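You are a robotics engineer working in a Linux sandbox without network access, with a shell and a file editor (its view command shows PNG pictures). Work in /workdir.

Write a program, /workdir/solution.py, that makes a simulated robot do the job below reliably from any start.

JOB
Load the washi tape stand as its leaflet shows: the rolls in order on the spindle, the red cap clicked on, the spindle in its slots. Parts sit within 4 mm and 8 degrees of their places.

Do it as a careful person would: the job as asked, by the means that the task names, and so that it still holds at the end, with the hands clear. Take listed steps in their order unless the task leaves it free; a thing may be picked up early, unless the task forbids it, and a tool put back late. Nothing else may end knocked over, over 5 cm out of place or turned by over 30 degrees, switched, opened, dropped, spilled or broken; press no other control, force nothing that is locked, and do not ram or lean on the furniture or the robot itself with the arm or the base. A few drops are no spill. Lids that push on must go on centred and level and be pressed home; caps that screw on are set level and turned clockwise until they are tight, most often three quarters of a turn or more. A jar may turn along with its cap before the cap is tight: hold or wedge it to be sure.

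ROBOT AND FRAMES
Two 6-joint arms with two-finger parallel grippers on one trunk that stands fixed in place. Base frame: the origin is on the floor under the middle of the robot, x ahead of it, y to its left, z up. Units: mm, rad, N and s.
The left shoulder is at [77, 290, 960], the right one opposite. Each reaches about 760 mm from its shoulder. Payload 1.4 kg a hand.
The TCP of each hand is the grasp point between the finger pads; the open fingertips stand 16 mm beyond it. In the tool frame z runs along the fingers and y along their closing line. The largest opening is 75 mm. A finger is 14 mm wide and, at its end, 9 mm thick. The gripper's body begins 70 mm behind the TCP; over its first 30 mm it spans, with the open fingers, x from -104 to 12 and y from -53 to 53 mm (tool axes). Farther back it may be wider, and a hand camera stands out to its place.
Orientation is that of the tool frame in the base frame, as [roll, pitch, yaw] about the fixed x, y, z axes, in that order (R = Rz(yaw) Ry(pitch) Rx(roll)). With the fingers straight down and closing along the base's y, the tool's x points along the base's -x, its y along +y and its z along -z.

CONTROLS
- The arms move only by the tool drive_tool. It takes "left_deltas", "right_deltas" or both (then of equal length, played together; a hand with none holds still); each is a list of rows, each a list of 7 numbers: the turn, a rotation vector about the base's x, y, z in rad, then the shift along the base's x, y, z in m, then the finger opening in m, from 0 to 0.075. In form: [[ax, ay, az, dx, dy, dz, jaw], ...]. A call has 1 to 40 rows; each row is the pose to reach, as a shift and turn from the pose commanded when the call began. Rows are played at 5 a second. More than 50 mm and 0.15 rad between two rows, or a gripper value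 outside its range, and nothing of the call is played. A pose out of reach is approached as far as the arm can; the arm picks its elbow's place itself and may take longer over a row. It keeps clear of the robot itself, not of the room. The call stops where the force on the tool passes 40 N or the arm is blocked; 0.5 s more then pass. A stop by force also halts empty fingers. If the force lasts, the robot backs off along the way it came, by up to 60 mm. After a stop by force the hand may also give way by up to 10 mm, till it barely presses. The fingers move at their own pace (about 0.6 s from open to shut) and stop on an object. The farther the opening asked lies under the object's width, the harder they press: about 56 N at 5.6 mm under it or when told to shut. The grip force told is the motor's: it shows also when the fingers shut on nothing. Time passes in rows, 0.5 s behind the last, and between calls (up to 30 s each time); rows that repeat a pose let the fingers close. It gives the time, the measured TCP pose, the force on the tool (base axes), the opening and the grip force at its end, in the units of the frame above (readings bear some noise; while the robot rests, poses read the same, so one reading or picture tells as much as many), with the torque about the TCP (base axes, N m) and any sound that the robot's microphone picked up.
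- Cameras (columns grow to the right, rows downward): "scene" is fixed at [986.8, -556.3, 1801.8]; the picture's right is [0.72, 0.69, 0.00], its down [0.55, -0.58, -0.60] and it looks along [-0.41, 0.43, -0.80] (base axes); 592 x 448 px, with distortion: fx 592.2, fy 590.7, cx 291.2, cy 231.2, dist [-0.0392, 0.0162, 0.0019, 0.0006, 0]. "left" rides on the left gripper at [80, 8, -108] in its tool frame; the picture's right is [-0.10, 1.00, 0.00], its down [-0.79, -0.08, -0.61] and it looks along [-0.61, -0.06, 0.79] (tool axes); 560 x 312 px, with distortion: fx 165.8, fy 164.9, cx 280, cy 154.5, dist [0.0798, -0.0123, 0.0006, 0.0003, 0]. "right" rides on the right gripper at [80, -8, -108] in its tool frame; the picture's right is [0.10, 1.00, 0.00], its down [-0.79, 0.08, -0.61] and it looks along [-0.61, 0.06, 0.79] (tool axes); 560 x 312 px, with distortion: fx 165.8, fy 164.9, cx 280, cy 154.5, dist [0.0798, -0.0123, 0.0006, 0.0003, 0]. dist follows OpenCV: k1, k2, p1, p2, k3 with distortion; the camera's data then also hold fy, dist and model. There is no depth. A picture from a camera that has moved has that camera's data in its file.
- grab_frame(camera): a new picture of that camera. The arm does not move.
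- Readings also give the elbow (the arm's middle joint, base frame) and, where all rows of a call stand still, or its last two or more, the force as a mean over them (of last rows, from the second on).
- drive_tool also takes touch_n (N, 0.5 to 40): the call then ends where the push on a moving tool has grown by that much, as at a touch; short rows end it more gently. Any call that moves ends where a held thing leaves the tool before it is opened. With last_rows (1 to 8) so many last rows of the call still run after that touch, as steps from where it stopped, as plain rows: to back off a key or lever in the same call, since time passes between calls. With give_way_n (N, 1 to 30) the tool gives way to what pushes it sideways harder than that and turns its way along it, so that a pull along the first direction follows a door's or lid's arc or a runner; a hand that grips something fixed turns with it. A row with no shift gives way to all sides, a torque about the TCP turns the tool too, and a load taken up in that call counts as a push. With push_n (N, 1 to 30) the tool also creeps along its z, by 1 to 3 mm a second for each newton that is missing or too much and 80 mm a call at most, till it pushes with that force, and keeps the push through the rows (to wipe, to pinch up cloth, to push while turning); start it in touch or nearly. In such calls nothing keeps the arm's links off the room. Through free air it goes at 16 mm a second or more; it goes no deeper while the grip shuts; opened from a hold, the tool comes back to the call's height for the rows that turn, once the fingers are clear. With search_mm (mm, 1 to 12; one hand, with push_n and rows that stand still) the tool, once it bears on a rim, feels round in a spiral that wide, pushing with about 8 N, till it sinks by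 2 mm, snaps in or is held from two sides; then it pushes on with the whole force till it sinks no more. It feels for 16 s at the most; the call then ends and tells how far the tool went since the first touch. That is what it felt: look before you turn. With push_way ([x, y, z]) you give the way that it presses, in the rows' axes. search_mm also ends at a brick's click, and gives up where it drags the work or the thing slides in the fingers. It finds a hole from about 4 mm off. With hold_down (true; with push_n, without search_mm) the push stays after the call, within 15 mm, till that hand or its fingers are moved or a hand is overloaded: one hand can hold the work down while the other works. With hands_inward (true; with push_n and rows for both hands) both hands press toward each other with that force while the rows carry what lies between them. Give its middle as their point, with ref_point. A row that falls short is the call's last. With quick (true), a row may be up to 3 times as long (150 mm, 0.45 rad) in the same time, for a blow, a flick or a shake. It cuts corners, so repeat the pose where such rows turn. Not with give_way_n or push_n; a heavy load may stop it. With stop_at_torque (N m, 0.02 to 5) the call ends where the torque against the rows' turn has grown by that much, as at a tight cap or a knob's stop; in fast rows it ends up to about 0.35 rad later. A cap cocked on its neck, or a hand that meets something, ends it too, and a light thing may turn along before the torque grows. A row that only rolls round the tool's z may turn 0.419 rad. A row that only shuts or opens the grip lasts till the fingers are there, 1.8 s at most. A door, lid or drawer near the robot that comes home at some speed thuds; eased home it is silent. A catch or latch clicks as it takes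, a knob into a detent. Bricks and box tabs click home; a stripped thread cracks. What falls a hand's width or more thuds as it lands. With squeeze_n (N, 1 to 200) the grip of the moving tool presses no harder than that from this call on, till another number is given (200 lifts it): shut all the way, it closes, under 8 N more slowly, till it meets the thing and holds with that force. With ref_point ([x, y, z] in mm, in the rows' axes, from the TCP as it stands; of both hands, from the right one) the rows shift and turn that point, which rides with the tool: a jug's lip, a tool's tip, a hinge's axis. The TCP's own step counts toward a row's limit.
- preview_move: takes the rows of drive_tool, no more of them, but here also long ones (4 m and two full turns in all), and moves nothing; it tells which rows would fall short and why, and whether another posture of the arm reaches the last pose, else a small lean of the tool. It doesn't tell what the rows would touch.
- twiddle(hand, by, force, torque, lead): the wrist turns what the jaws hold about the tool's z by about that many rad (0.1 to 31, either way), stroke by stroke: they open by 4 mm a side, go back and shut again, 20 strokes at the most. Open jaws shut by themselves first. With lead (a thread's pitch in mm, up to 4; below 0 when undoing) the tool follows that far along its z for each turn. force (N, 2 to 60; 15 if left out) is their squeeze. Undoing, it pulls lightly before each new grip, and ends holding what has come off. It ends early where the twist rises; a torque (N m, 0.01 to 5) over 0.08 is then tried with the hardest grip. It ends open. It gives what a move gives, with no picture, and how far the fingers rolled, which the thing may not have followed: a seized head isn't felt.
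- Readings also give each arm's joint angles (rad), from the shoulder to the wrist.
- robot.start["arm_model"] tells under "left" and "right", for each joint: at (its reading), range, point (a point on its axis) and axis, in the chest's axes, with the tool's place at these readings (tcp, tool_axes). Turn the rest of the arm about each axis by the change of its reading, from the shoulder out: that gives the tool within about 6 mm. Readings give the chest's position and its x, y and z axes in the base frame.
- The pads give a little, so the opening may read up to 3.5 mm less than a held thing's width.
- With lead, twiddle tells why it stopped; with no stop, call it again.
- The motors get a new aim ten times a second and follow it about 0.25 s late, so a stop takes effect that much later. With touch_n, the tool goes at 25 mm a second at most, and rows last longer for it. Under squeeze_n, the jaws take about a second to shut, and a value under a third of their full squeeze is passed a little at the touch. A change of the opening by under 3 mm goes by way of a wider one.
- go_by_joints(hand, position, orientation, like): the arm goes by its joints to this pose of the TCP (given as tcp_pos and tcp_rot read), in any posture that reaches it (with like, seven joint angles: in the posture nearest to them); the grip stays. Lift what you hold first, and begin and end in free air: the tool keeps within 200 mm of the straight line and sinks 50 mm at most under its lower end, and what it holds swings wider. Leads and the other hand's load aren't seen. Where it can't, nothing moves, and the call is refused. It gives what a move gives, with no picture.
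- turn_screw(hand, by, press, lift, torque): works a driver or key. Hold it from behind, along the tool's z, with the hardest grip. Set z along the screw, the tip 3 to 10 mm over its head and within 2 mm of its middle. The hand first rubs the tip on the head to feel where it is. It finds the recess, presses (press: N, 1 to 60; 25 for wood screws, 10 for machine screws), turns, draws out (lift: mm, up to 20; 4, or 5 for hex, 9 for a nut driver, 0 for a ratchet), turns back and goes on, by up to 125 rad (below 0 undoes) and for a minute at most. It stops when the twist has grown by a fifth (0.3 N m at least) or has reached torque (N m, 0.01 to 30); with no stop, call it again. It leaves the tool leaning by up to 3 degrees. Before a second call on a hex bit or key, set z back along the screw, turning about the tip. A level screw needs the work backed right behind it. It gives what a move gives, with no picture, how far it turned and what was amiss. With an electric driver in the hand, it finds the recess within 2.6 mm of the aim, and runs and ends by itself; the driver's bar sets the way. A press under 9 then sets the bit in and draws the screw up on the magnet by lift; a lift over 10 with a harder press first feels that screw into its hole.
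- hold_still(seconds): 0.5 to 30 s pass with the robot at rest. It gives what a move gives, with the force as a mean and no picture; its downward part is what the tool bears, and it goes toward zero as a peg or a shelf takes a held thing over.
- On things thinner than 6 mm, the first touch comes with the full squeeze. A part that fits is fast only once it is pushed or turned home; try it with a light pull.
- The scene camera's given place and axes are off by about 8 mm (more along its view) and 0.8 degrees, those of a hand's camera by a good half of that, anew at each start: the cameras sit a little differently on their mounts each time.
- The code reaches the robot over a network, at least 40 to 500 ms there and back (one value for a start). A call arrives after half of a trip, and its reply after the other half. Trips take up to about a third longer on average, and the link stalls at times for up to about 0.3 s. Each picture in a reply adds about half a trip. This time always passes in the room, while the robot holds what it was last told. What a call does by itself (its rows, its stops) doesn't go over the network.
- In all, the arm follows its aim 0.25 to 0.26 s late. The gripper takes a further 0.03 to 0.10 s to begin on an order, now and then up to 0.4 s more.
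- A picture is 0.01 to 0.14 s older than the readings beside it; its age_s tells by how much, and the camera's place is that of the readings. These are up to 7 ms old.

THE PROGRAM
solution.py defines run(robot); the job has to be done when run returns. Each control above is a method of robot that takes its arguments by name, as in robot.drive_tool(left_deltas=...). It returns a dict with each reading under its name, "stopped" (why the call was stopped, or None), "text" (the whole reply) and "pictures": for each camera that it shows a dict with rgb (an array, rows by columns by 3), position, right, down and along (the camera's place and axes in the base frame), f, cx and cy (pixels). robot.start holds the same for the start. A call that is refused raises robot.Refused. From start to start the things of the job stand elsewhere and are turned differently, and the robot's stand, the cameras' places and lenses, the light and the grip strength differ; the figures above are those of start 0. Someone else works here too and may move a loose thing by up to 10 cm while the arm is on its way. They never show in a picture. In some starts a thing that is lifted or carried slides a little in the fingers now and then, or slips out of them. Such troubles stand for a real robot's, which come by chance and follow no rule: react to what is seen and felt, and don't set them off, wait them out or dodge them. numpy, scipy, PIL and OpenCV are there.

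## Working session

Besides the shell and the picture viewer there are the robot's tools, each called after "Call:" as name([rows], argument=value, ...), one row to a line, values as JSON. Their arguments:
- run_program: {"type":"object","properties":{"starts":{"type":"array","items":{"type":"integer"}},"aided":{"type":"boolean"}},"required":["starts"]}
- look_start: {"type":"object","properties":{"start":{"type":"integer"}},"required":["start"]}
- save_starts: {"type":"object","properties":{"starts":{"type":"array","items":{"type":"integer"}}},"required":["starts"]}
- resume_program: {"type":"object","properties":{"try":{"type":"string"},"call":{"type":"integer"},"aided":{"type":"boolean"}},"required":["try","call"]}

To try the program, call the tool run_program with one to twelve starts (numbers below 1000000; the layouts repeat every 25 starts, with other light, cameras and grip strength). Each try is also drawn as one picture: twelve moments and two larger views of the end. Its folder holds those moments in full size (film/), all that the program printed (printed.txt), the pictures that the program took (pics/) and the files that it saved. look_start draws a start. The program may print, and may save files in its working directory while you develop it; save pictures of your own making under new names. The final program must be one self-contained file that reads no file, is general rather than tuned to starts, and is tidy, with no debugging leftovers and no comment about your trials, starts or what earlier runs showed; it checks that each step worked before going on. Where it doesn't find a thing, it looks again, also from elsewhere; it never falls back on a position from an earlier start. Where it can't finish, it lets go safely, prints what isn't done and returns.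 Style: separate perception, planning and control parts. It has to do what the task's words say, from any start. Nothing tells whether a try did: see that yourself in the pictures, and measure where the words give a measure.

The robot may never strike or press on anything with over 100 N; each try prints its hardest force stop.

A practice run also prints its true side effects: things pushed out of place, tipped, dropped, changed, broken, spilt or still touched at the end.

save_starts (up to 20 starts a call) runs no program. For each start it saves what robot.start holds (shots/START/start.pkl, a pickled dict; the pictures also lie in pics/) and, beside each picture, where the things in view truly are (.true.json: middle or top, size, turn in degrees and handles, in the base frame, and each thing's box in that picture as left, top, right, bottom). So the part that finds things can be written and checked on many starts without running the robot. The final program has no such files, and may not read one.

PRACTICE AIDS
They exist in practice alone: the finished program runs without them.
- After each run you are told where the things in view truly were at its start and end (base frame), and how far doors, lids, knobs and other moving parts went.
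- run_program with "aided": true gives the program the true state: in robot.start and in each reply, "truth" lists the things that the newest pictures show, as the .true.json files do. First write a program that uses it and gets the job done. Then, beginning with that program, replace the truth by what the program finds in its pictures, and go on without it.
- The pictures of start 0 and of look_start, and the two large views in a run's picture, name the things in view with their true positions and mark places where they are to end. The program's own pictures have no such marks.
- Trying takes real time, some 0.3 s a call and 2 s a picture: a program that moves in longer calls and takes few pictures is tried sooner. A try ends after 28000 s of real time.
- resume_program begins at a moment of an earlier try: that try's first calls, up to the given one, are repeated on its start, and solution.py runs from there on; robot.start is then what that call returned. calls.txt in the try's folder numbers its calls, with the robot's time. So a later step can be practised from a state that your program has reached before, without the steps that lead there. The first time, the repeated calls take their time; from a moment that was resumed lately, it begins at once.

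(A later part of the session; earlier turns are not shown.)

```bash
cd /workdir && cat src/40_planning.py
```

```text
# ======================================================================================
# Planning
# ======================================================================================

DOWN = np.diag([-1.0, 1.0, -1.0])
LET_GO = 13.0
STEEPEST_FALL = 55.0
BULKS = {**SHAPES, "stand": solid_shape(SHAPES["stand"].corners)}
SPINS = rigid(rotation=turns(UP, np.arange(0, 360, 10) * DEG))


class Grip:
    """A way to hold a round part: the tool's pose on it, and how wide it is between the pads."""

    def __init__(self, tool, width, cost=0.0, opening=None):
        self.tool, self.width, self.cost = tool, width, cost
        self.opening = min(FULL_OPENING, width + 24) if opening is None else opening
        self.tilt = np.arctan2(-tool[2, 0], -tool[2, 2]) / DEG


def grip_at(tilt, height, width, cost=0.0):
    """The pads at this height; the fingers lean off the axis with the camera toward the foot."""
    rotation = turn(-tilt * DEG * Y) @ DOWN
    return Grip(rigid(height * UP - rotation @ PAD, rotation), width, cost)


def low_grip(tilt, floor, width):
    """The grip whose fingertips end at this height on the part."""
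    sine, cosine = np.sin(tilt * DEG), np.cos(tilt * DEG)
    height = floor + (FINGERTIP[2] - PAD[2]) * cosine + 7 * abs(sine) - PAD[0] * sine
    return grip_at(tilt, height, width, ((tilt - 15) / 30) ** 2)


def hook(tilt, roll, height):
    """Shut fingertips that dip this far into a roll's core and bear on its near rim."""
    rotation = turn(-tilt * DEG * Y) @ DOWN @ turn(roll * DEG * UP)
    tip = (-CORE_RADIUS / 4, 0, height)
    return Grip(rigid(tip - rotation @ FINGERTIP, rotation), 0, (roll / 90) ** 2 / 2, opening=0)


def grips_for(members, upright=True):
    """The grips worth trying on a part; members are the part and those that ride on it."""
    name, barrel = members[0], 2 * JOURNAL_RADIUS
    if "cap" in members[1:]:
        bands = [("teal", 0.5, 0.3), ("teal", 0.72, 0.0), ("blue", 0.45, 1.0)]
        return [grip_at(tilt, seat_height(roll) + share * ROLL_HEIGHT[roll], 2 * ROLL_RADIUS[roll], cost)
                for roll, share, cost in bands
                for tilt in (-90, -60, -52, -46, -40, -35, 20, 35, 50, 56, 62, 90)]
    if name == "spindle":
        bands = [(BARREL_TOP + 8, 2 * PEG_RADIUS, 2.0), (84, barrel, 0.0), (66, barrel, 0.5)]
        return [grip_at(tilt, height, width, cost) for height, width, cost in bands
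                for tilt in ((-40, 10, 30, 50) if upright else (-60, -45, 60, 70, 78))]
    if name == "cap":
        floor, width = CAP_FLANGE + 4, barrel
        across = [grip_at(tilt, CAP_FLANGE / 2, 2 * FLANGE_RADIUS)
                  for tilt in (-165, -140, -110, -85, -70, 80, 92, 105, 120, 150, 180)]
    else:
        floor, width = max(3.0, ROLL_HEIGHT[name] - 17), 2 * ROLL_RADIUS[name]
        across = [grip_at(tilt, ROLL_HEIGHT[name] / 2, width) for tilt in (-55, 62, 75, 90, 102)]
    grips = [low_grip(tilt, floor, width) for tilt in (5, 12, 20, 28, 35, 41, 46, 50, 53)]
    return grips if upright else grips[::2] + across


def slanted(name, grip):
    """A grip as the table sees it, for each slant at which the part can be set down. From a
    slant it falls upright when let go; from a steep one it at least ends on its side."""
    grips, shape, slants = [Grip(grip.tool, grip.width)], SHAPES[name], []
    if name == "spindle":
        slants = [np.copysign(90, grip.tilt)]
    elif not -15 < grip.tilt < 55:
        slants = [grip.tilt - tilt for tilt in ((50, 42) if grip.tilt > 0 else (-12, -24))]
    for slant in slants:
        rotation = turn(slant * DEG * grip.tool[:3, 1])
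        middle, lowest = rotation @ shape.middle, (shape.corners @ rotation[2]).min()
        cost = abs(slant) / 25 + 5 * (abs(slant) > STEEPEST_FALL) + 20 * (name == "spindle")
        grips.append(Grip(rigid((*-middle[:2], -lowest), rotation) @ grip.tool, grip.width, cost))
    return grips


def landings(name):
    """The poses on the spindle where a part may be let go. The first roll may slide the last bit."""
    drops = {"cap": [0], LEAFLET_ORDER[0]: [2, 10, 18]}.get(name, [2])
    return rigid((seat_height(name) + np.array(drops))[:, None] * UP)


def lead_in(name):
    """How far a part is lowered onto its seat."""
    return PEG_TOP + 15 - seat_height(name)


def unwieldiness(name, grip):
    """What it costs to fit a part with this grip: a slanted hand gives way as it presses."""
    if name != "cap":
        return 0.0
    return np.inf if abs(grip.tilt) > 44 else (max(0.0, grip.tilt - 20) / 10) ** 2


def shortfall(gap, least, ample):
    """A cost that is zero for an ample gap, grows as it narrows, and is infinite below the least."""
    return np.where(gap < least, np.inf, 3 * np.clip((ample - gap) / (ample - least), 0, 1) ** 2)


def least(costs):
    """The index of the smallest cost."""
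    return np.unravel_index(costs.argmin(), costs.shape)


class Move:
    """What a hand is to do next with a part: "pick" it, "drag" it, "set down" or "deliver" it.

    tool is where the hand goes for that, part is the part's pose there, and pull is how far it
    is dragged. cost covers all the moves up to the delivery."""

    def __init__(self, action=None, cost=np.inf, hand=None, grip=None, tool=None, part=None, pull=None):
        self.action, self.cost, self.hand = action, cost, hand
        self.grip, self.tool, self.part, self.pull = grip, tool, part, pull

    def __lt__(self, other):
        return self.cost < other.cost


class Planner:
    """Chooses postures and ways that the arms can reach without touching what they shouldn't."""

    GOOD_ENOUGH, DETOUR, LAST_RESORT, DRAG = 4.0, 2.0, 6.0, 55.0

    def __init__(self, tracker, ground):
        self.tracker, self.ground, self.chains = tracker, ground, tracker.chains
        self.failures = {hand: [] for hand in HANDS}
        self.first_places = [tracker.pose(name)[:3, 3] for name in tracker.parts()]
        self.finger_skins = {side: np.vstack([Convex(c).skin(8) for c in finger_bulk(side, 0)[:2]])
                             for side in (-1, 1)}
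        self.carriage_skins = {side: Convex(finger_bulk(side, 0)[2]).skin(11) for side in (-1, 1)}
        self.body_skins = {}
        for hand in HANDS:
            housing = carry(tracker.given_mounts[hand], CAMERA_HOUSING)
            self.body_skins[hand] = np.vstack([Convex(PALM).skin(10), Convex(WRIST).skin(20),
                                               Convex(CAMERA_ROD).skin(14), Convex(housing).skin(12)])
        self.part_skins = {name: np.vstack([solid.skin(10) for solid, _ in shape.pieces])
                           for name, shape in SHAPES.items()}

    # ---- clearances

    def obstacles(self, leave_out=(), shapes=SHAPES):
        """The parts that no hand holds, as (shape, pose) pairs."""
        return [(shapes[name], self.tracker.pose(name)) for name in self.tracker.parts()
                if name not in leave_out and self.tracker.holder(name) is None]

    @staticmethod
    def gaps(points, obstacles):
        """For each set of points in a stack, its least distance from the obstacles, up to 60."""
        gaps = np.full(points.shape[:-1], 60.0)
        for shape, pose in obstacles:
            near = np.sum((points - carry(pose, shape.middle)) ** 2, axis=-1) < (shape.radius + 30) ** 2
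            if near.any():
                gaps[near] = np.minimum(gaps[near], shape.distance(carry(inverse(pose), points[near])))
        return gaps.min(axis=-1)

    def skeleton(self, hand, joints):
        """Points along the middle of the arm, from the elbow to the fingertips and the camera."""
        tool, points, _ = self.chains[hand].layout(joints)
        ends = carry(tool, [(-44, 0, -167), (-44, 0, -70), (0, 0, 0), (80, 0, -108)])
        links = [points[..., i, :] * share + points[..., i + 1, :] * (1 - share)
                 for i in (1, 2) for share in (0, 0.25, 0.5, 0.75)]
        return np.concatenate([np.stack(links, axis=-2), ends], axis=-2)

    def clearances(self, hand, joints, openings, finger_obstacles, body_obstacles):
        """For a stack of postures: the gap round the fingers at all these openings, that round
        the rest of the hand, and how deep the arm may be in foreign things."""
        tools = self.chains[hand].tool(joints)
        fingers, carriages = (np.vstack([skins[side] + side * opening / 2 * Y
                                         for side in (-1, 1) for opening in set(openings)])
                              for skins in (self.finger_skins, self.carriage_skins))
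        fingers = carry(tools, fingers)
        body = carry(tools, np.vstack([self.body_skins[hand], carriages]))
        finger_gap = np.minimum(self.gaps(fingers, finger_obstacles),
                                fingers[..., 2].min(axis=-1) - TABLE_Z + 4)
        body_gap = np.minimum(self.gaps(body, body_obstacles), body[..., 2].min(axis=-1) - TABLE_Z)
        skeleton = self.skeleton(hand, joints)
        hull = np.concatenate([fingers[:, ::5], body[:, ::3], skeleton[:, :9] - LINK_RADIUS * UP], axis=1)
        return finger_gap, body_gap, self.ground.intrusion(hull).max(axis=-1)

    def room_from_robot(self, hand, joints):
        """How far the hand stays outside the zones that the robot guards round its trunk, its
        own shoulder and the other arm when that is parked."""
        skeleton = self.skeleton(hand, joints - self.tracker.errors[hand])
        camera, shoulder = skeleton[:, -1], self.chains[hand].points[1]
        trunk = np.maximum(skeleton[:, 8:, 0] - 195, skeleton[:, 8:, 2] - shoulder[2] + 40).min(axis=1)
        own = np.maximum(np.linalg.norm((camera - self.chains[hand].base)[:, :2], axis=1) - 115,
                         camera[:, 2] - shoulder[2] - 70)
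        other = other_hand(hand)
        parked = self.skeleton(other, self.chains[other].solve(self.parking(other))[0])
        apart = np.linalg.norm(skeleton[:, :, None] - parked, axis=-1).min(axis=(1, 2)) - 150
        return np.minimum.reduce([trunk, own, apart / 3])

    # ---- postures

    def reach(self, hand, tools, seed=None):
        """The postures for a stack of tool poses, and a cost for how awkward they are."""
        chain = self.chains[hand]
        joints, reached = chain.solve(tools, seed, margin=0.02)
        read = joints - self.tracker.errors[hand]
        room = np.minimum(read - chain.low, chain.high - read)
        cost = (shortfall(room, 0.06, np.array([0.3, 0.3, 0.45, 0.25, 0.3, 0.25])).sum(axis=-1) / 2
                + 0.25 * ((joints[..., 4] - np.pi / 2) ** 2 + joints[..., 5] ** 2))
        return joints, np.where(reached, cost, np.inf)

    def rate(self, hand, tools, rises, openings, finger_obstacles, body_obstacles):
        """What it costs to bring the tool down onto each of these poses from so far above."""
        costs, stand = np.full(len(tools), np.inf), self.obstacles(("spindle", *STACK), BULKS)
        lowest = carry(tools, np.vstack([PALM, [(80, 0, -108)]]))[..., 2].min(axis=-1)
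        wrists = carry(tools, (-44, 0, -167)) - self.chains[hand].points[1]
        index = np.flatnonzero((lowest > TABLE_Z) & (np.linalg.norm(wrists, axis=-1) < 640))
        if len(index):
            joints, cost = self.reach(hand, tools[index])
            above = shifted(tools[index], rises[index, None] * UP)
            cost = (cost + self.reach(hand, above, joints)[1]) / 2
            index, joints, cost = (a[np.isfinite(cost)] for a in (index, joints, cost))
        if len(index):
            fingers, body, intrusion = self.clearances(hand, joints, openings,
                                                       finger_obstacles, body_obstacles)
            hemmed_in = self.gaps(carry(tools[index], self.body_skins[hand][::3]), stand) < 4
            costs[index] = (cost + shortfall(fingers, 0.5, 8) + shortfall(body, 4, 18) + 2 * hemmed_in
                            + shortfall(self.room_from_robot(hand, joints), 0, 25)
                            + 1.5 * (intrusion > 0) + intrusion / 8)
        for failed in self.failures[hand]:
            near = np.linalg.norm(carry(tools, PALM[[0, -1]]) - carry(failed, PALM[[0, -1]]), axis=-1)
            costs += 2.5 * np.clip(1.5 - near.max(axis=-1) / 50, 0, 1)
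        return costs

    def members_at(self, name, pose):
        """A part and its riders as (shape, pose) pairs, with the part at this pose."""
        return [(SHAPES[member], pose @ self.tracker.pose(member, name))
                for member in self.tracker.group(name)]

    def gone_before(self, name):
        """The loose parts that will have left the table when it is this part's turn."""
        earlier = STACK[:STACK.index(name)] if name in STACK else ()
        return [part for part in earlier if self.tracker.parent[part] is None]

    def headroom(self, name, pose, tools):
        """How far the tool must rise from these poses for its fingertips to clear a part."""
        top = max(carry(at, shape.corners)[:, 2].max() for shape, at in self.members_at(name, pose))
        return np.maximum(25, top + 28 - tools[..., 2, 3])

    def holds(self, name, poses, grips, wanted=True, rise=0.0, openings=None):
        """By hand, grip and pose of a part: the least cost of holding it so, and the tool's pose.
        wanted tells by hand and grip which ones to work out."""
        costs = np.full((len(HANDS), len(grips), len(poses)), np.inf)
        tools = np.zeros(costs.shape + (4, 4))
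        members = self.tracker.group(name)
        others = self.obstacles(members + self.gone_before(name))
        openings = openings or [max(grip.opening for grip in grips)]
        between_rolls = len(members) > 1 and "cap" not in members
        if between_rolls:
            openings = [2 * JOURNAL_RADIUS, max(openings)]
        for h, row in enumerate(np.broadcast_to(wanted, costs.shape[:2])):
            chosen = np.flatnonzero(row)
            for p, pose in enumerate(poses if len(chosen) else ()):
                options = np.concatenate([pose @ SPINS @ grips[g].tool for g in chosen])
                rises = np.maximum(rise, self.headroom(name, pose, options))
                own = self.members_at(name, pose)
                rated = self.rate(HANDS[h], options, rises, openings, others + own[1:] * between_rolls,
                                  others + own).reshape(len(chosen), -1)
                costs[h, chosen, p] = rated.min(axis=1)
                tools[h, chosen, p] = options[rated.argmin(axis=1) + len(SPINS) * np.arange(len(chosen))]
        return costs, tools

    # ---- moves

    def releases(self, name, goals, grips, wanted, rise=0.0):
        """Like holds, for poses where the part is let go."""
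        widths = [grip.width for grip in grips]
        return self.holds(name, goals, grips, wanted, rise, [min(widths), max(widths) + LET_GO])

    def set_downs(self, name, spots, grips, wanted):
        """Like releases, for the best slant of the part with each grip."""
        options = [(g, option) for g, grip in enumerate(grips) for option in slanted(name, grip)]
        owners, options = np.array([g for g, _ in options]), [option for _, option in options]
        costs, tools = self.releases(name, spots, options, np.array(wanted)[:, owners])
        costs += np.array([[option.cost] for option in options])
        best = np.stack([np.where(owners[:, None] == g, costs, np.inf).argmin(axis=1)
                         for g in range(len(grips))], axis=1)
        return (np.where(owners[best] == np.arange(len(grips))[:, None],
                         np.take_along_axis(costs, best, axis=1), np.inf),
                np.take_along_axis(tools, best[..., None, None], axis=1))

    def deliveries(self, name, goals, grips, wanted, rise):
        costs, tools = self.releases(name, goals, grips, wanted, rise)
        return costs + np.array([[unwieldiness(name, grip)] for grip in grips]), tools

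    def room_at(self, name, places):
        """The gap that a part would have round it at these places on the table."""
        rim = ring(SHAPES[name].corners[:, 0].max(), 8, 12)
        points = np.asarray(places)[..., None, :] + rim
        gaps = self.gaps(points, self.obstacles(self.tracker.group(name)))
        return np.where(self.ground.intrusion(points).max(axis=-1) > 0, 0, gaps)

    def spots(self, name):
        """Roomy places among those where the kit stood, where a part can be set down."""
        pairs = itertools.combinations_with_replacement(self.first_places, 2)
        places = np.array([(*(a + b)[:2] / 2, TABLE_Z) for a, b in pairs])
        merit = np.minimum(self.room_at(name, places), 45) - np.abs(places[:, 0] - 430) / 10
        spots = []
        for place in places[np.argsort(-merit)]:
            if self.room_at(name, place) > 15 and all(np.linalg.norm(place - s) > 50 for s in spots):
                spots.append(place)
        return [rigid(place) for place in spots[:6]]

    def loading_cost(self, name, pose):
        """What it would cost to fit this part, and at last the cap, on a spindle at this pose."""
        return max(self.deliveries(part, pose @ landings(part), grips_for([part]), True,
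                                   lead_in(part))[0].min() for part in {name, "cap"})

    def stopovers(self, name, goals, rise):
        """Places where a part can change hands or grips, and the cost of going on from each."""
        spots, grips = self.spots(name), grips_for(self.tracker.group(name))
        onward = self.deliveries(name, goals, grips, True, rise)[0].min(axis=2, keepdims=True)
        picks = self.holds(name, spots, grips, np.isfinite(onward[..., 0]))[0]
        costs = picks + onward + np.array([[grip.cost] for grip in grips])
        return spots, costs.min(axis=(0, 1)) + self.DETOUR

    def next_move(self, name, goals, rise=0.0):
        """The next move toward one of a part's goal poses, which it is lowered onto by rise."""
        if self.tracker.holder(name):
            return self._carry_on(name, goals, rise)
        move = self._pick(name, goals, rise)
        if move.cost > self.LAST_RESORT and name in LEAFLET_ORDER and self.tracker.is_upright(name):
            move = min(move, self._drag(name))
        return move

    def _pick(self, name, goals, rise):
        upright, poses = self.tracker.is_upright(name), [self.tracker.pose(name)]
        if name in LEAFLET_ORDER and not upright:
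            poses.append(poses[0] @ upside_down(name))
        grips = grips_for(self.tracker.group(name), upright)
        costs, tools = self.holds(name, poses, grips)
        picks, ways_up = costs.min(axis=2) + [grip.cost for grip in grips], costs.argmin(axis=2)
        usable = np.isfinite(picks)
        onward = self.deliveries(name, goals, grips, usable, rise)[0].min(axis=2)
        if usable.any() and (picks + onward).min() > picks.min() + self.GOOD_ENOUGH:
            spots, later = self.stopovers(name, goals, rise)
            costs = self.set_downs(name, spots, grips, usable)[0] + later
            onward = np.minimum(onward, costs.min(axis=2, initial=np.inf))
        h, g = least(picks + onward)
        return Move("pick", picks[h, g] + onward[h, g], HANDS[h], grips[g], tools[h, g, ways_up[h, g]],
                    poses[0])

    def _drag(self, name):
        """Hook a roll that lies too far off and pull it toward an arm."""
        pose, best = self.tracker.pose(name), Move()
        hooks = [hook(tilt, roll, ROLL_HEIGHT[name] - 4)
                 for tilt in (36, 44, 50, 56, 60) for roll in (-90, -68, -45, 0, 45, 68, 90)]
        costs, tools = self.holds(name, [pose], hooks)
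        others = self.obstacles([name])
        for h, g in np.argwhere(np.isfinite(costs[..., 0])):
            tool, hand = tools[h, g, 0], HANDS[h]
            inward = unit((self.chains[hand].base - pose[:3, 3]) * (1, 1, 0))
            for angle in (0, -20, 20, -40, 40):
                pull = self.DRAG * turn(angle * DEG * UP) @ inward
                shifts = np.linspace(0, 1, 7)[1:, None] * pull
                room = self.room_at(name, pose[:3, 3] + shifts)
                along = self.rate(hand, shifted(tool, shifts), np.full(6, 25), [0], others, others)
                cost = (self.LAST_RESORT + (costs[h, g, 0] + along.max()) / 4 + hooks[g].cost
                        + shortfall(room.min(), 2, 20) + 2 * angle_between(-pull, tool[:3, 2] * (1, 1, 0)))
                best = min(best, Move("drag", cost, hand, hooks[g], tool, pose, pull))
        return best

    def _carry_on(self, name, goals, rise):
        hand = self.tracker.holder(name)
        grip = Grip(self.tracker.pose(hand, name), self.tracker.openings[hand])
        costs, tools = self.deliveries(name, goals, [grip], [[h == hand] for h in HANDS], rise)
        index = least(costs)
        move = Move("deliver", costs[index], hand, grip, tools[index], goals[index[2]])
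        if move.cost > self.GOOD_ENOUGH:
            move = min(move, self.set_down(name, *self.stopovers(name, goals, rise)))
        return move

    def set_down(self, name, spots, later=0.0):
        """The best of these spots for a held part, given what it costs to go on from each."""
        hand = self.tracker.holder(name)
        grip = Grip(self.tracker.pose(hand, name), self.tracker.openings[hand])
        if not spots:
            return Move()
        costs, tools = self.set_downs(name, spots, [grip], [[h == hand] for h in HANDS])
        index = least(costs + later)
        return Move("set down", (costs + later)[index], hand, grip, tools[index],
                    tools[index] @ inverse(grip.tool))

    def parking(self, hand):
        """A tool pose high up near the arm's shoulder, with the camera toward the work."""
        base = self.chains[hand].base
        inward = -np.sign(base[1]) * 35 * DEG
        return rigid((base[0] + 180, 1.05 * base[1], TABLE_Z + 285),
                     turn(inward * UP) @ turn(-8 * DEG * Y) @ DOWN)

    def clear_height(self, hand):
        """The height at which the tool, with its load, is above the parts round it."""
        tracker, tool = self.tracker, self.tracker.pose(hand)
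        hanging = [tool[2, 3] - carry(tracker.pose(name), SHAPES[name].corners)[:, 2].min()
                   for name in tracker.parts() if tracker.holder(name) == hand]
        tops = [carry(pose, shape.corners)[:, 2].max() for shape, pose in self.obstacles()
                if np.linalg.norm((pose - tool)[:2, 3]) < shape.radius + 45]
        return max(tops + [TABLE_Z + 40]) + max(hanging + [FINGERTIP[2]]) + 20

    def lookouts(self):
        """Hands and tool poses from which their cameras see the table from several sides."""
        for hand in HANDS:
            yield hand, self.parking(hand)
        for sideways, hand in itertools.product((40, 250), HANDS):
            base = self.chains[hand].base
            place = np.array([430, np.sign(base[1]) * sideways, TABLE_Z + 200])
            yield hand, rigid(place, turn(np.arctan2(*(place - base)[1::-1]) / 2 * UP) @ DOWN)

    # ---- ways

    def way(self, hand, goal, opening):
        """Postures that lead from where the arm is to a tool pose, over what stands between."""
        chain, start = self.chains[hand], self.tracker.true_joints(hand)
        end = chain.solve(goal, margin=0.02)[0]
        if np.linalg.norm(carry(chain.tool(end), PALM) - carry(goal, PALM), axis=1).max() > 20:
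            return None
        obstacles, options = self.obstacles(shapes=BULKS), []
        load = [carry(self.tracker.pose(name, hand), self.part_skins[name])
                for name in self.tracker.parts() if self.tracker.holder(name) == hand]
        ends = chain.tool(np.array([start, end]))
        for height in (0, 70, 110, 150, 190, 240, 300):
            rises = np.maximum(0, TABLE_Z + height - ends[:, 2, 3])
            over = chain.solve(shifted(ends, rises[:, None] * UP), np.array([start, end]), 0.08)[0]
            corners = [start] + [q for q, rise in zip(over, rises) if rise > 0] + [end]
            path = np.vstack([np.linspace(a, b, 2 + int(np.abs(a - b).max() / 0.04))
                              for a, b in zip(corners, corners[1:])])
            fingers, body, intrusion = self.clearances(hand, path, [opening], obstacles, obstacles)
            gaps = np.minimum(fingers, body)
            if load:
                points = carry(chain.tool(path), np.vstack(load))
                gaps = np.minimum.reduce([gaps, self.gaps(points, obstacles),
                                          points[..., 2].min(axis=-1) - TABLE_Z])
                intrusion = np.maximum(intrusion, self.ground.intrusion(points - 15 * UP).max(axis=-1))
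            tools = chain.tool(path)[:, :3, 3]
            wanted = np.minimum.reduce([np.full(len(path), 22.0)] + [
                gaps[i] + 0.4 * np.linalg.norm(tools - tools[i], axis=1) - 2 for i in (0, -1)])
            room = self.room_from_robot(hand, path)
            fault = (np.maximum(0, wanted - gaps).max()
                     + np.maximum(0, min(10, room[0], room[-1]) - room).max() / 2
                     + np.maximum(0, intrusion - max(intrusion[0], intrusion[-1])).max() / 5)
            options.append((fault + height / 200, np.array(corners)))
            if fault == 0:
                break
        return min(options, key=lambda option: option[0])[1]


def aligned(tool, part, goal):
    """The tool's pose after the least move that lays a held part's axis onto the goal's."""
    rotation = swing(part[:3, 2], goal[:3, 2])
    return rigid(goal[:3, 3] + rotation @ (tool[:3, 3] - part[:3, 3]), rotation @ tool[:3, :3])
```

```bash
cd /workdir && cat src/50_control.py src/60_job.py
```

```text
# ======================================================================================
# Control
# ======================================================================================

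class Setback(Exception):
    """A step did not go as planned."""

    gravity = 1


class Impasse(Setback):
    """No way was found to go on."""

    gravity = 8


class Stuck(Setback):
    """An arm did not get to a tool pose."""

    def __init__(self, hand, why):
        super().__init__(f"the {hand} arm did not get there: {why}")


class Arm:
    """Moves one arm. Its joints are soft and stick, so each aim leads its goal by the lag
    that friction and load cause, and that lag is learnt as the arm moves."""

    STIFFNESS = np.array([80, 80, 80, 10, 10, 10]) * 1000.0
    FRICTION = np.array([0.007, 0.022, 0.019, 0.019, 0.013, 0.012])
    RUN_UP = np.array([0.016, 0.025, 0.025, 0.025, 0.025, 0.025])

    def __init__(self, robot, hand, tracker):
        self.robot, self.hand, self.tracker, self.chain = robot, hand, tracker, tracker.chains[hand]
        self.command, self.command_known = pose_from_reading(robot.start, hand), True
        self.jaw = FULL_OPENING
        self.friction, self.sag = self.FRICTION.copy(), np.zeros(6)
        self.weight = 0.0
        self.sounds = ""

    @property
    def joints(self):
        return self.tracker.joints[self.hand]

    @property
    def opening(self):
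        return self.tracker.openings[self.hand]

    def tool(self):
        return self.tracker.pose(self.hand)

    def _note(self, reply):
        self.sounds += str(reply.get("heard", ""))
        self.tracker.take_readings(reply)

    def _send(self, poses):
        """Play tool poses as rows."""
        for first in range(0, len(poses), 40):
            part = poses[first:first + 40]
            rows = np.column_stack([rotvec_of(part[:, :3, :3] @ self.command[:3, :3].T),
                                    (part[:, :3, 3] - self.command[:3, 3]) / 1000,
                                    np.full(len(part), self.jaw / 1000)])
            try:
                reply = self.robot.drive_tool(**{self.hand + "_deltas": rows.tolist()})
            except self.robot.Refused as refusal:
                raise Stuck(self.hand, refusal) from refusal
            self._note(reply)
            self.command = part[-1]
            trouble = reply["stopped"] or next((key for key in reply if "out of reach" in key), None)
            if trouble:
                self.command, self.command_known = pose_from_reading(reply, self.hand), False
                raise Stuck(self.hand, trouble)

    def _play(self, aims):
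        """Play joint aims, split where they lie too far apart for one row."""
        aims = np.clip(aims, self.chain.low + 0.005, self.chain.high - 0.005)
        poses, last = [], self.command
        for pose in self.chain.tool(aims):
            twist = twist_between(last, pose)
            count = int(max(np.linalg.norm(twist[:3]) / 48, np.linalg.norm(twist[3:]) / 0.145)) + 1
            poses += [nudge(last, twist * (i + 1) / count) for i in range(count)]
            last = pose
        self._send(np.array(poses))

    def _bearing(self, path, push=0.0):
        """The aims that hold these postures against the load's weight and push down so hard."""
        lever = self.chain.tool_and_jacobian(path)[1][..., 2, :]
        return path + self.sag + lever * (self.weight - push) / self.STIFFNESS

    def _follow(self, path, push=0.0):
        """Run through postures (as read) and come to rest on the last."""
        steps = np.diff(np.vstack([self.joints, path]), axis=0)
        moving = np.abs(steps).sum(axis=0) > 0.003
        aims = self._bearing(path, push)
        led = aims + np.sign(steps) * moving * self.friction
        self._play(np.vstack([led, led[-1], aims[-1]]))

    def _learn(self, goal, directions):
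        miss = np.clip(goal - self.joints, -0.02, 0.02)
        self.sag = np.clip(self.sag + 0.35 * miss * np.abs(directions), -0.04, 0.04)
        self.friction = np.clip(self.friction + 0.3 * miss * directions,
                                0.3 * self.FRICTION, 2.5 * self.FRICTION)

    def _posture_for(self, tool, exact=True):
        joints, reached = self.chain.solve(tool, self.tracker.true_joints(self.hand))
        if exact and not np.all(reached):
            raise Stuck(self.hand, "it is out of reach")
        return joints - self.tracker.errors[self.hand]

    def travel(self, corners):
        """Go through free air by way of these true postures, easing in and out of each leg.
        The heavier the load, the slower."""
        path = []
        corners = corners - self.tracker.errors[self.hand]
        for a, b in zip(corners, corners[1:]):
            twist = twist_between(*self.chain.tool(np.array([a, b])))
            rows = max(np.linalg.norm(twist[:3]) / 26, np.abs(b - a).max() / 0.09)
            count = 2 + int(rows * (1 + self.weight))
            shares = np.arange(1, count + 1) / count
            path.append(a + np.outer((shares + (1 - np.cos(np.pi * shares)) / 2) / 2, b - a))
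        self._follow(np.vstack(path))

    def glide(self, tool, step=6.0, exact=True, push=0.0):
        """Take the tool straight to a pose, so many mm a row, bearing down with this force."""
        start = self.tool()
        twist = twist_between(start, tool)
        count = 1 + int(max(np.linalg.norm(twist[:3]), 150 * np.linalg.norm(twist[3:])) / step)
        poses = np.array([nudge(start, twist * (i + 1) / count) for i in range(count)])
        self._follow(self._posture_for(poses, exact), push)

    def descend(self, tool):
        """Glide down through free air, and learn from how that ends."""
        goal = self._posture_for(tool)
        way = goal - self.joints
        self.glide(tool)
        self._learn(goal, np.sign(way) * (np.abs(way) > 0.01))

    def rise(self, height, step=12.0):
        """Go straight up, or as nearly so as the arm can."""
        self.glide(shifted(self.tool(), height * UP), step, exact=False)

    def settle(self, tool, tolerance=0.8):
        """Come to rest on a pose exactly, with a run-up in the way that the joints will go on down."""
        goal = self._posture_for(tool)
        onward = np.linalg.solve(self.chain.tool_and_jacobian(goal)[1], np.r_[-UP, 0, 0, 0])
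        directions = np.where(onward < -1e-4, -1, 1)
        for _ in range(3):
            leads = [-self.friction - self.RUN_UP] * 2 + [
                self.friction - share * self.RUN_UP for share in (1, 0.5, 0, 0)] + [0]
            self._play(np.array([self._bearing(goal) + directions * lead for lead in leads]))
            self._learn(goal, directions)
            if np.linalg.norm(self.tool()[:3, 3] - tool[:3, 3]) < tolerance:
                break

    def press(self, tool, force):
        """Push straight down with this force where the tool is to be at this pose."""
        goal = self._posture_for(tool)
        self._play(np.array([self._bearing(goal, share * force) for share in (0.7, 0.8, 0.9, 1, 1)]))

    def set_jaw(self, opening):
        self.jaw = float(np.clip(opening, 0, FULL_OPENING))
        self._send(np.array([self.command] * 2))

    def pause(self, seconds):
        self._note(self.robot.hold_still(seconds=seconds))

    def anchor(self):
        """After a stop the commanded pose is uncertain: give it anew, in free air."""
        if not self.command_known:
            pose = self.chain.tool(self.joints)
            try:
                self._note(self.robot.go_by_joints(
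                    hand=self.hand, position=pose[:3, 3].tolist(),
                    orientation=Rotation.from_matrix(pose[:3, :3]).as_euler("xyz").tolist()))
            except self.robot.Refused:
                return
            self.command, self.command_known = pose, True


# ======================================================================================
# The job
# ======================================================================================

class Handler:
    """The basic acts: looking, going, picking up and letting go, each one checked."""

    def __init__(self, robot):
        chains = {hand: Chain(robot.start, hand) for hand in HANDS}
        self.senses = Senses(robot, chains)
        self.tracker = self.senses.tracker
        self.planner = Planner(self.tracker, self.senses.ground)
        self.arms = {hand: Arm(robot, hand, self.tracker) for hand in HANDS}
        self.lookouts = itertools.cycle(self.planner.lookouts())
        self.last_move = None

    # ---- looking

    def look(self, *sources):
        """The parts that new pictures show where they should be."""
        seen = self.senses.look(*sources)
        if self.senses.displaced:
            raise Setback("the " + " and the ".join(sorted(self.senses.displaced)) + " moved")
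        return seen

    def unseen(self, names, *sources):
        """Those of these parts that neither these cameras nor the scene camera show in place."""
        for cameras in (sources, ("scene",)):
            seen = self.look(*cameras)
            names = [name for name in names if seen.isdisjoint(self.tracker.group(name))]
            if not names or "scene" in cameras:
                return names

    def expect(self, names, *sources):
        for name in self.unseen(names, *sources):
            raise Setback(f"the {name} is not where it should be")

    def look_from_elsewhere(self):
        hand, tool = next(self.lookouts)
        self.park(other_hand(hand))
        self.go(hand, tool)
        self.senses.survey()

    def locate(self, *names):
        """See that these parts' places are known, looking from more and more sides."""
        for _ in range(7):
            missing = [name for name in names if name not in self.tracker.parts()]
            if not missing:
                return
            self.look_from_elsewhere()
        raise Impasse("can't find the " + " and the ".join(missing))

    # ---- going

    def go(self, hand, tool):
        arm = self.arms[hand]
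        arm.anchor()
        way = self.planner.way(hand, tool, max(arm.opening, arm.jaw))
        if way is None:
            raise Stuck(hand, "it is out of reach")
        arm.travel(way)

    def park(self, hand):
        tool = self.planner.parking(hand)
        if np.linalg.norm(self.arms[hand].tool()[:3, 3] - tool[:3, 3]) > 40:
            self.go(hand, tool)

    def aim(self, name, move):
        """A move's tool pose, corrected by where the hand's camera now shows the part."""
        self.expect([name], move.hand)
        return aligned(move.tool, move.part, self.tracker.pose(name))

    def hover(self, name, move):
        """Bring the hand to rest right above the pose that it is to take on a part."""
        arm, rise = self.arms[move.hand], self.planner.headroom(name, move.part, move.tool)
        self.park(other_hand(move.hand))
        arm.jaw = move.grip.opening
        self.go(move.hand, shifted(move.tool, (rise + 15) * UP))
        arm.settle(shifted(self.aim(name, move), rise * UP), 1.5)

    def straddle(self, name, move):
        """Bring the open fingers down round a part."""
        self.hover(name, move)
        arm, tool = self.arms[move.hand], self.aim(name, move)
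        for tolerance in (2.8, 3.6, 4.6):
            arm.descend(tool)
            self.tracker.loosen(name, spread_on_table(move.part, 1, 0))
            self.look(move.hand)
            tool = aligned(move.tool, move.part, self.tracker.pose(name))
            if np.linalg.norm((tool - arm.tool())[:3, 3]) < tolerance:
                return
            arm.rise(20)
        raise Stuck(move.hand, f"the fingers won't come down round the {name}")

    def line_up(self, name, base, goal, height, tolerance):
        """Hold a part exactly so high over its goal, a pose on another part."""
        tracker, arm = self.tracker, self.arms[self.tracker.holder(name)]
        tracker.loosen(name, spread(2, 2))
        self.expect([name, base], arm.hand, "scene")
        tool = self.tool_for(name, base, goal, height)
        for attempt in range(5):
            arm.settle(tool, min(tolerance, 0.8))
            self.expect([name, base], arm.hand)
            tool = self.tool_for(name, base, goal, height)
            if np.linalg.norm((tool - arm.tool())[:2, 3]) < tolerance + 0.25 * attempt:
                return
        raise Stuck(arm.hand, f"the {name} won't line up with the {base}")

    def feed(self, name, goal, mouth, play):
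        """Lower a lined-up part past the height where it goes over the spindle, in steps so
        short that it can't tip the spindle over by landing on it."""
        arm = self.arms[self.tracker.holder(name)]
        for depth in (5, 9, 13, 17):
            arm.glide(self.tool_for(name, "spindle", goal, mouth - depth), 4)
            *aside, above = self.offset(name, "spindle", goal)
            if np.hypot(*aside) > play or above < mouth - 4.5:
                break
        self.expect([name, "spindle"], arm.hand)
        *aside, above = self.offset(name, "spindle", goal)
        if np.hypot(*aside) > play or above > mouth - 2.5:
            raise Setback(f"the {name} did not go over the spindle")

    def tool_for(self, name, base, goal, height=0.0):
        """The tool's pose that puts a held part so high over a pose on another part."""
        tracker = self.tracker
        return aligned(tracker.pose(tracker.holder(name)), tracker.pose(name),
                       shifted(tracker.pose(base) @ goal, height * UP))

    def offset(self, name, base, goal):
        """How far a part's middle is from where it would be at its goal, in the base's axes."""
        middle = (LOADED_LENGTH / 2 if name == "spindle" else SHAPES[name].middle[2]) * UP
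        return carry(self.tracker.pose(name, base), middle) - carry(goal, middle)

    # ---- taking and leaving

    def pick(self, name, move):
        tracker, arm = self.tracker, self.arms[move.hand]
        self.straddle(name, move)
        arm.set_jaw(0)
        if not -4.5 < arm.opening - move.grip.width < 2.5:
            raise Setback(f"the fingers did not close on the {name}")
        held = tracker.pose(name, arm.hand)
        if name in LEAFLET_ORDER and not -65 < Grip(inverse(held), 0).tilt < 115:
            held = held @ upside_down(name)
        pinch = carry(inverse(held), PAD)[2] * UP
        rotation = swing(held[:3, 2], unit(held[:3, 2] * (1, 0, 1))) @ held[:3, :3]
        centred = rigid(carry(held, pinch) * (1, 0, 1) - rotation @ pinch, rotation)
        tracker.put(name, arm.hand, centred, spread(2, 2))
        arm.weight = 0.2 * len(tracker.group(name))
        arm.rise(25, 8)
        tracker.unsettle_rolls(name)
        self.expect([name], arm.hand)

    def drag(self, name, move):
        """Bear lightly on a roll's rim and pull it nearer."""
        tracker, arm = self.tracker, self.arms[move.hand]
        self.hover(name, move)
        tool = self.aim(name, move)
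        goal = shifted(tracker.pose(name), move.pull)
        tracker.put(name, None, goal, spread_on_table(goal, 20, 0))
        arm.glide(tool, 4, push=1.0)
        arm.glide(shifted(tool, move.pull), 4, push=1.5)
        arm.rise(40, 8)
        self.expect([name], arm.hand)

    def release(self, name, parent, local, doubt, rise):
        """Let a part go, draw the hand up, and see that the part stayed."""
        arm = self.arms[self.tracker.holder(name)]
        self.tracker.put(name, parent, local, doubt)
        arm.weight = 0.0
        arm.set_jaw(arm.opening + LET_GO)
        arm.rise(rise)
        if self.unseen([name], arm.hand):
            self.lost_hold_of(name)
            raise Setback(f"the {name} did not stay where it was put")

    def lost_hold_of(self, name):
        self.tracker.lose(name)
        self.senses.fallen.add(name)

    def set_down(self, name, move):
        arm = self.arms[move.hand]
        self.go(move.hand, shifted(move.tool, 35 * UP))
        self.look(move.hand)
        arm.glide(self.tool_for(name, None, move.part, -0.5), 4)
        rest, slant = settled(name, move.part, np.eye(4)), angle_between(move.part[:3, 2], UP)
        self.release(name, None, rest, spread_on_table(rest, 4 + 10 * slant, 0),
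                     self.planner.headroom(name, move.part, move.tool))
        if slant > STEEPEST_FALL * DEG:
            self.lost_hold_of(name)
            raise Setback(f"the {name} is turned only halfway up")

    def put_away(self, hand):
        """Set down whatever a hand holds."""
        load = self.tracker.load(hand)
        if load:
            move = self.planner.set_down(load, self.planner.spots(load))
            if not np.isfinite(move.cost):
                raise Impasse(f"no place found to set the {load} down")
            self.set_down(load, move)

    def fetch(self, name, base, goals, rise):
        """Get a part into a hand that can take it to one of these poses on another part or on
        the table. Returns the move that does that."""
        for hand in HANDS:
            if self.tracker.load(hand) != name:
                self.put_away(hand)
        acts = {"pick": self.pick, "drag": self.drag, "set down": self.set_down}
        for _ in range(10):
            move = self.planner.next_move(name, self.tracker.pose(base) @ np.array(goals), rise)
            if not np.isfinite(move.cost):
                break
            self.last_move = move
            if move.action == "deliver":
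                self.park(other_hand(move.hand))
                return move
            acts[move.action](name, move)
        raise Impasse(f"no way found to take the {name} to its place")

    def bring(self, name, base, goals, rise):
        """Carry a part to so high over one of these poses on another part. Returns that pose."""
        move = self.fetch(name, base, goals, rise)
        self.go(move.hand, shifted(move.tool, (rise + 7) * UP))
        return inverse(self.tracker.pose(base)) @ move.part

    def withdraw(self):
        """After a setback: find out what the hands hold, and lift them clear."""
        self.arms["left"].pause(1.5)
        for hand, arm in self.arms.items():
            load = self.tracker.load(hand)
            if load and arm.opening < 8:
                self.lost_hold_of(load)
                arm.weight = 0.0
            if not self.tracker.load(hand) and arm.jaw == 0 and arm.opening > 3:
                arm.set_jaw(arm.opening + LET_GO)
            height = self.planner.clear_height(hand) - arm.tool()[2, 3]
            if height > 3:
                arm.rise(height)


class Job(Handler):
    """The leaflet's steps. After a setback the work goes on from whatever the cameras then show."""

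    PATIENCE = 24

    def __init__(self, robot):
        super().__init__(robot)
        self.end_shifts = itertools.cycle((0, 1.8, -1.8))

    def run(self):
        patience, trouble = self.PATIENCE, None
        while patience > 0:
            try:
                if trouble:
                    self.recover(trouble)
                self.work()
                print("Done: the rolls and the cap are on the spindle, and it lies in the stand.")
                return
            except Setback as setback:
                print("Setback:", setback)
                patience, trouble = patience - setback.gravity, setback
        self.give_up()

    def recover(self, trouble):
        self.withdraw()
        if self.last_move and not (self.senses.fallen or self.senses.displaced):
            self.planner.failures[self.last_move.hand].append(self.last_move.tool)
        self.last_move = None
        for name in self.tracker.parts():
            if self.tracker.parent[name] is None:
                self.tracker.loosen(name, spread_on_table(self.tracker.pose(name), 2, 1))
        self.senses.survey()
        if isinstance(trouble, Impasse):
            self.look_from_elsewhere()

    def steps_left(self):
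        """The parts that aren't in their places yet, in the leaflet's order."""
        places = {**dict.fromkeys(STACK, "spindle"), "spindle": "stand"}
        return [name for name, place in places.items() if self.tracker.parent[name] != place]

    def work(self):
        while self.steps_left():
            name = self.steps_left()[0]
            self.locate(name, "stand" if name == "spindle" else "spindle")
            if name == "spindle":
                self.lay_in()
            elif not self.spindle_is_ready(name):
                self.set_up_spindle(name)
            elif name == "cap":
                self.fit_cap()
            else:
                self.thread(name)
        for hand in HANDS:
            self.park(hand)
        self.check_in_slots("scene")

    def spindle_is_ready(self, name):
        """Whether the spindle stands on the table where the arms can put this part on it."""
        return (self.tracker.is_upright("spindle") and not self.tracker.holder("spindle")
                and np.isfinite(self.planner.loading_cost(name, self.tracker.pose("spindle"))))

    def set_up_spindle(self, name):
        """Stand the spindle on a free place that the arms reach well."""
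        spots = [spot for spot in self.planner.spots("spindle")
                 if self.planner.loading_cost(name, spot) < Planner.GOOD_ENOUGH]
        if not spots:
            raise Impasse("no place found to stand the spindle on")
        self.set_down("spindle", self.fetch("spindle", None, spots, 30))

    def thread(self, roll):
        """Lower a roll over the standing spindle."""
        tracker, seat = self.tracker, seat_height(roll)
        goal = self.bring(roll, "spindle", landings(roll), lead_in(roll))
        arm, level = self.arms[tracker.holder(roll)], goal[2, 3]
        self.line_up(roll, "spindle", goal, PEG_TOP + 4 - level, 1.3)
        self.feed(roll, goal, BARREL_TOP - level, 4.5)
        arm.glide(self.tool_for(roll, "spindle", goal))
        tracker.loosen("spindle", spread_on_table(tracker.pose("spindle"), 2, 0))
        self.release(roll, "spindle", rigid(seat * UP), spread((1.5, 1.5, 0.5), 0.7), lead_in(roll) + 10)

    def fit_cap(self):
        """Set the cap over the peg and press it till it snaps on."""
        goal = self.bring("cap", "spindle", landings("cap"), lead_in("cap"))
        arm = self.arms[self.tracker.holder("cap")]
        self.line_up("cap", "spindle", goal, PEG_TOP + 4 - BARREL_TOP, 0.7)
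        self.feed("cap", goal, PEG_TOP - BARREL_TOP - 1, 3)
        seated = shifted(arm.tool(), -self.offset("cap", "spindle", goal)[2] * UP)
        if not (self.press_home(arm, seated) or self.cap_holds(arm, seated)):
            raise Setback("the cap did not click on")
        self.tracker.loosen("spindle", spread_on_table(self.tracker.pose("spindle"), 2, 0))
        self.release("cap", "spindle", goal, spread(0.5, 1), 35)

    @staticmethod
    def press_home(arm, seated):
        """Press harder and harder. Tells whether the cap was heard to snap on."""
        arm.sounds = ""
        with contextlib.suppress(Stuck):
            for force in (8, 12, 16, 20, 23):
                arm.press(seated, force)
                if "snap" in arm.sounds:
                    break
        arm.press(seated, 0)
        return "snap" in arm.sounds

    def cap_holds(self, arm, seated):
        """Lift the cap a little and see whether the spindle comes along."""
        tracker, standing = self.tracker, self.tracker.pose("spindle")
        arm.rise(11, 4)
        tracker.loosen("spindle", spread((2, 2, 10), 2))
        self.senses.look(arm.hand, "scene")
        holds = tracker.pose("cap", "spindle")[2, 3] < BARREL_TOP + 4
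        tracker.put("spindle", None, standing, spread_on_table(standing, 3, 0))
        if holds:
            arm.glide(seated, 4)
        return holds

    def lay_in(self):
        """Lower the loaded spindle into the stand's slots, its flanges between the uprights.
        Each further try aims a little toward one end or the other."""
        goal = self.bring("spindle", "stand", SLOT_POSES, 53)
        arm = self.arms[self.tracker.holder("spindle")]
        self.tracker.unsettle_rolls("spindle")
        aim = goal @ rigid(next(self.end_shifts) * UP)
        self.line_up("spindle", "stand", aim, 42, 1.2)
        for height in (14, -1):
            arm.glide(self.tool_for("spindle", "stand", aim, height), 4)
            self.tracker.loosen("spindle", spread(2, 2))
            self.expect(["spindle", "stand"], arm.hand)
            along, across, above = self.offset("spindle", "stand", goal)
            if abs(along) > 5 or abs(across) > 5 or above > height + 7:
                raise Setback("the spindle did not go into the slots")
        self.tracker.unsettle_rolls("spindle")
        self.release("spindle", "stand", goal, spread(3, 3), 60)
        self.check_in_slots(arm.hand, "scene")

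    def check_in_slots(self, *sources):
        if self.unseen(["spindle"], *sources):
            self.lost_hold_of("spindle")
            raise Setback("the spindle is gone from the stand")
        along, across, above = self.offset("spindle", "stand", SLOT_POSES[0])
        slant = np.arccos(abs(self.tracker.pose("spindle", "stand")[0, 2]))
        if np.hypot(across, above) > 4 or slant > 5 * DEG:
            self.tracker.detach("spindle", spread(3, 3))
            raise Setback("the spindle does not lie in both slots")

    def give_up(self):
        """Put down whatever is held, clear the hands, and say what is left to do."""
        with contextlib.suppress(Setback):
            self.withdraw()
        for hand in HANDS:
            with contextlib.suppress(Setback):
                self.put_away(hand)
            with contextlib.suppress(Setback):
                self.park(hand)
        print("Not done:", ", ".join("the spindle into the stand" if name == "spindle" else
                                     f"the {name} onto the spindle" for name in self.steps_left()))


def run(robot):
    Job(robot).run()
```

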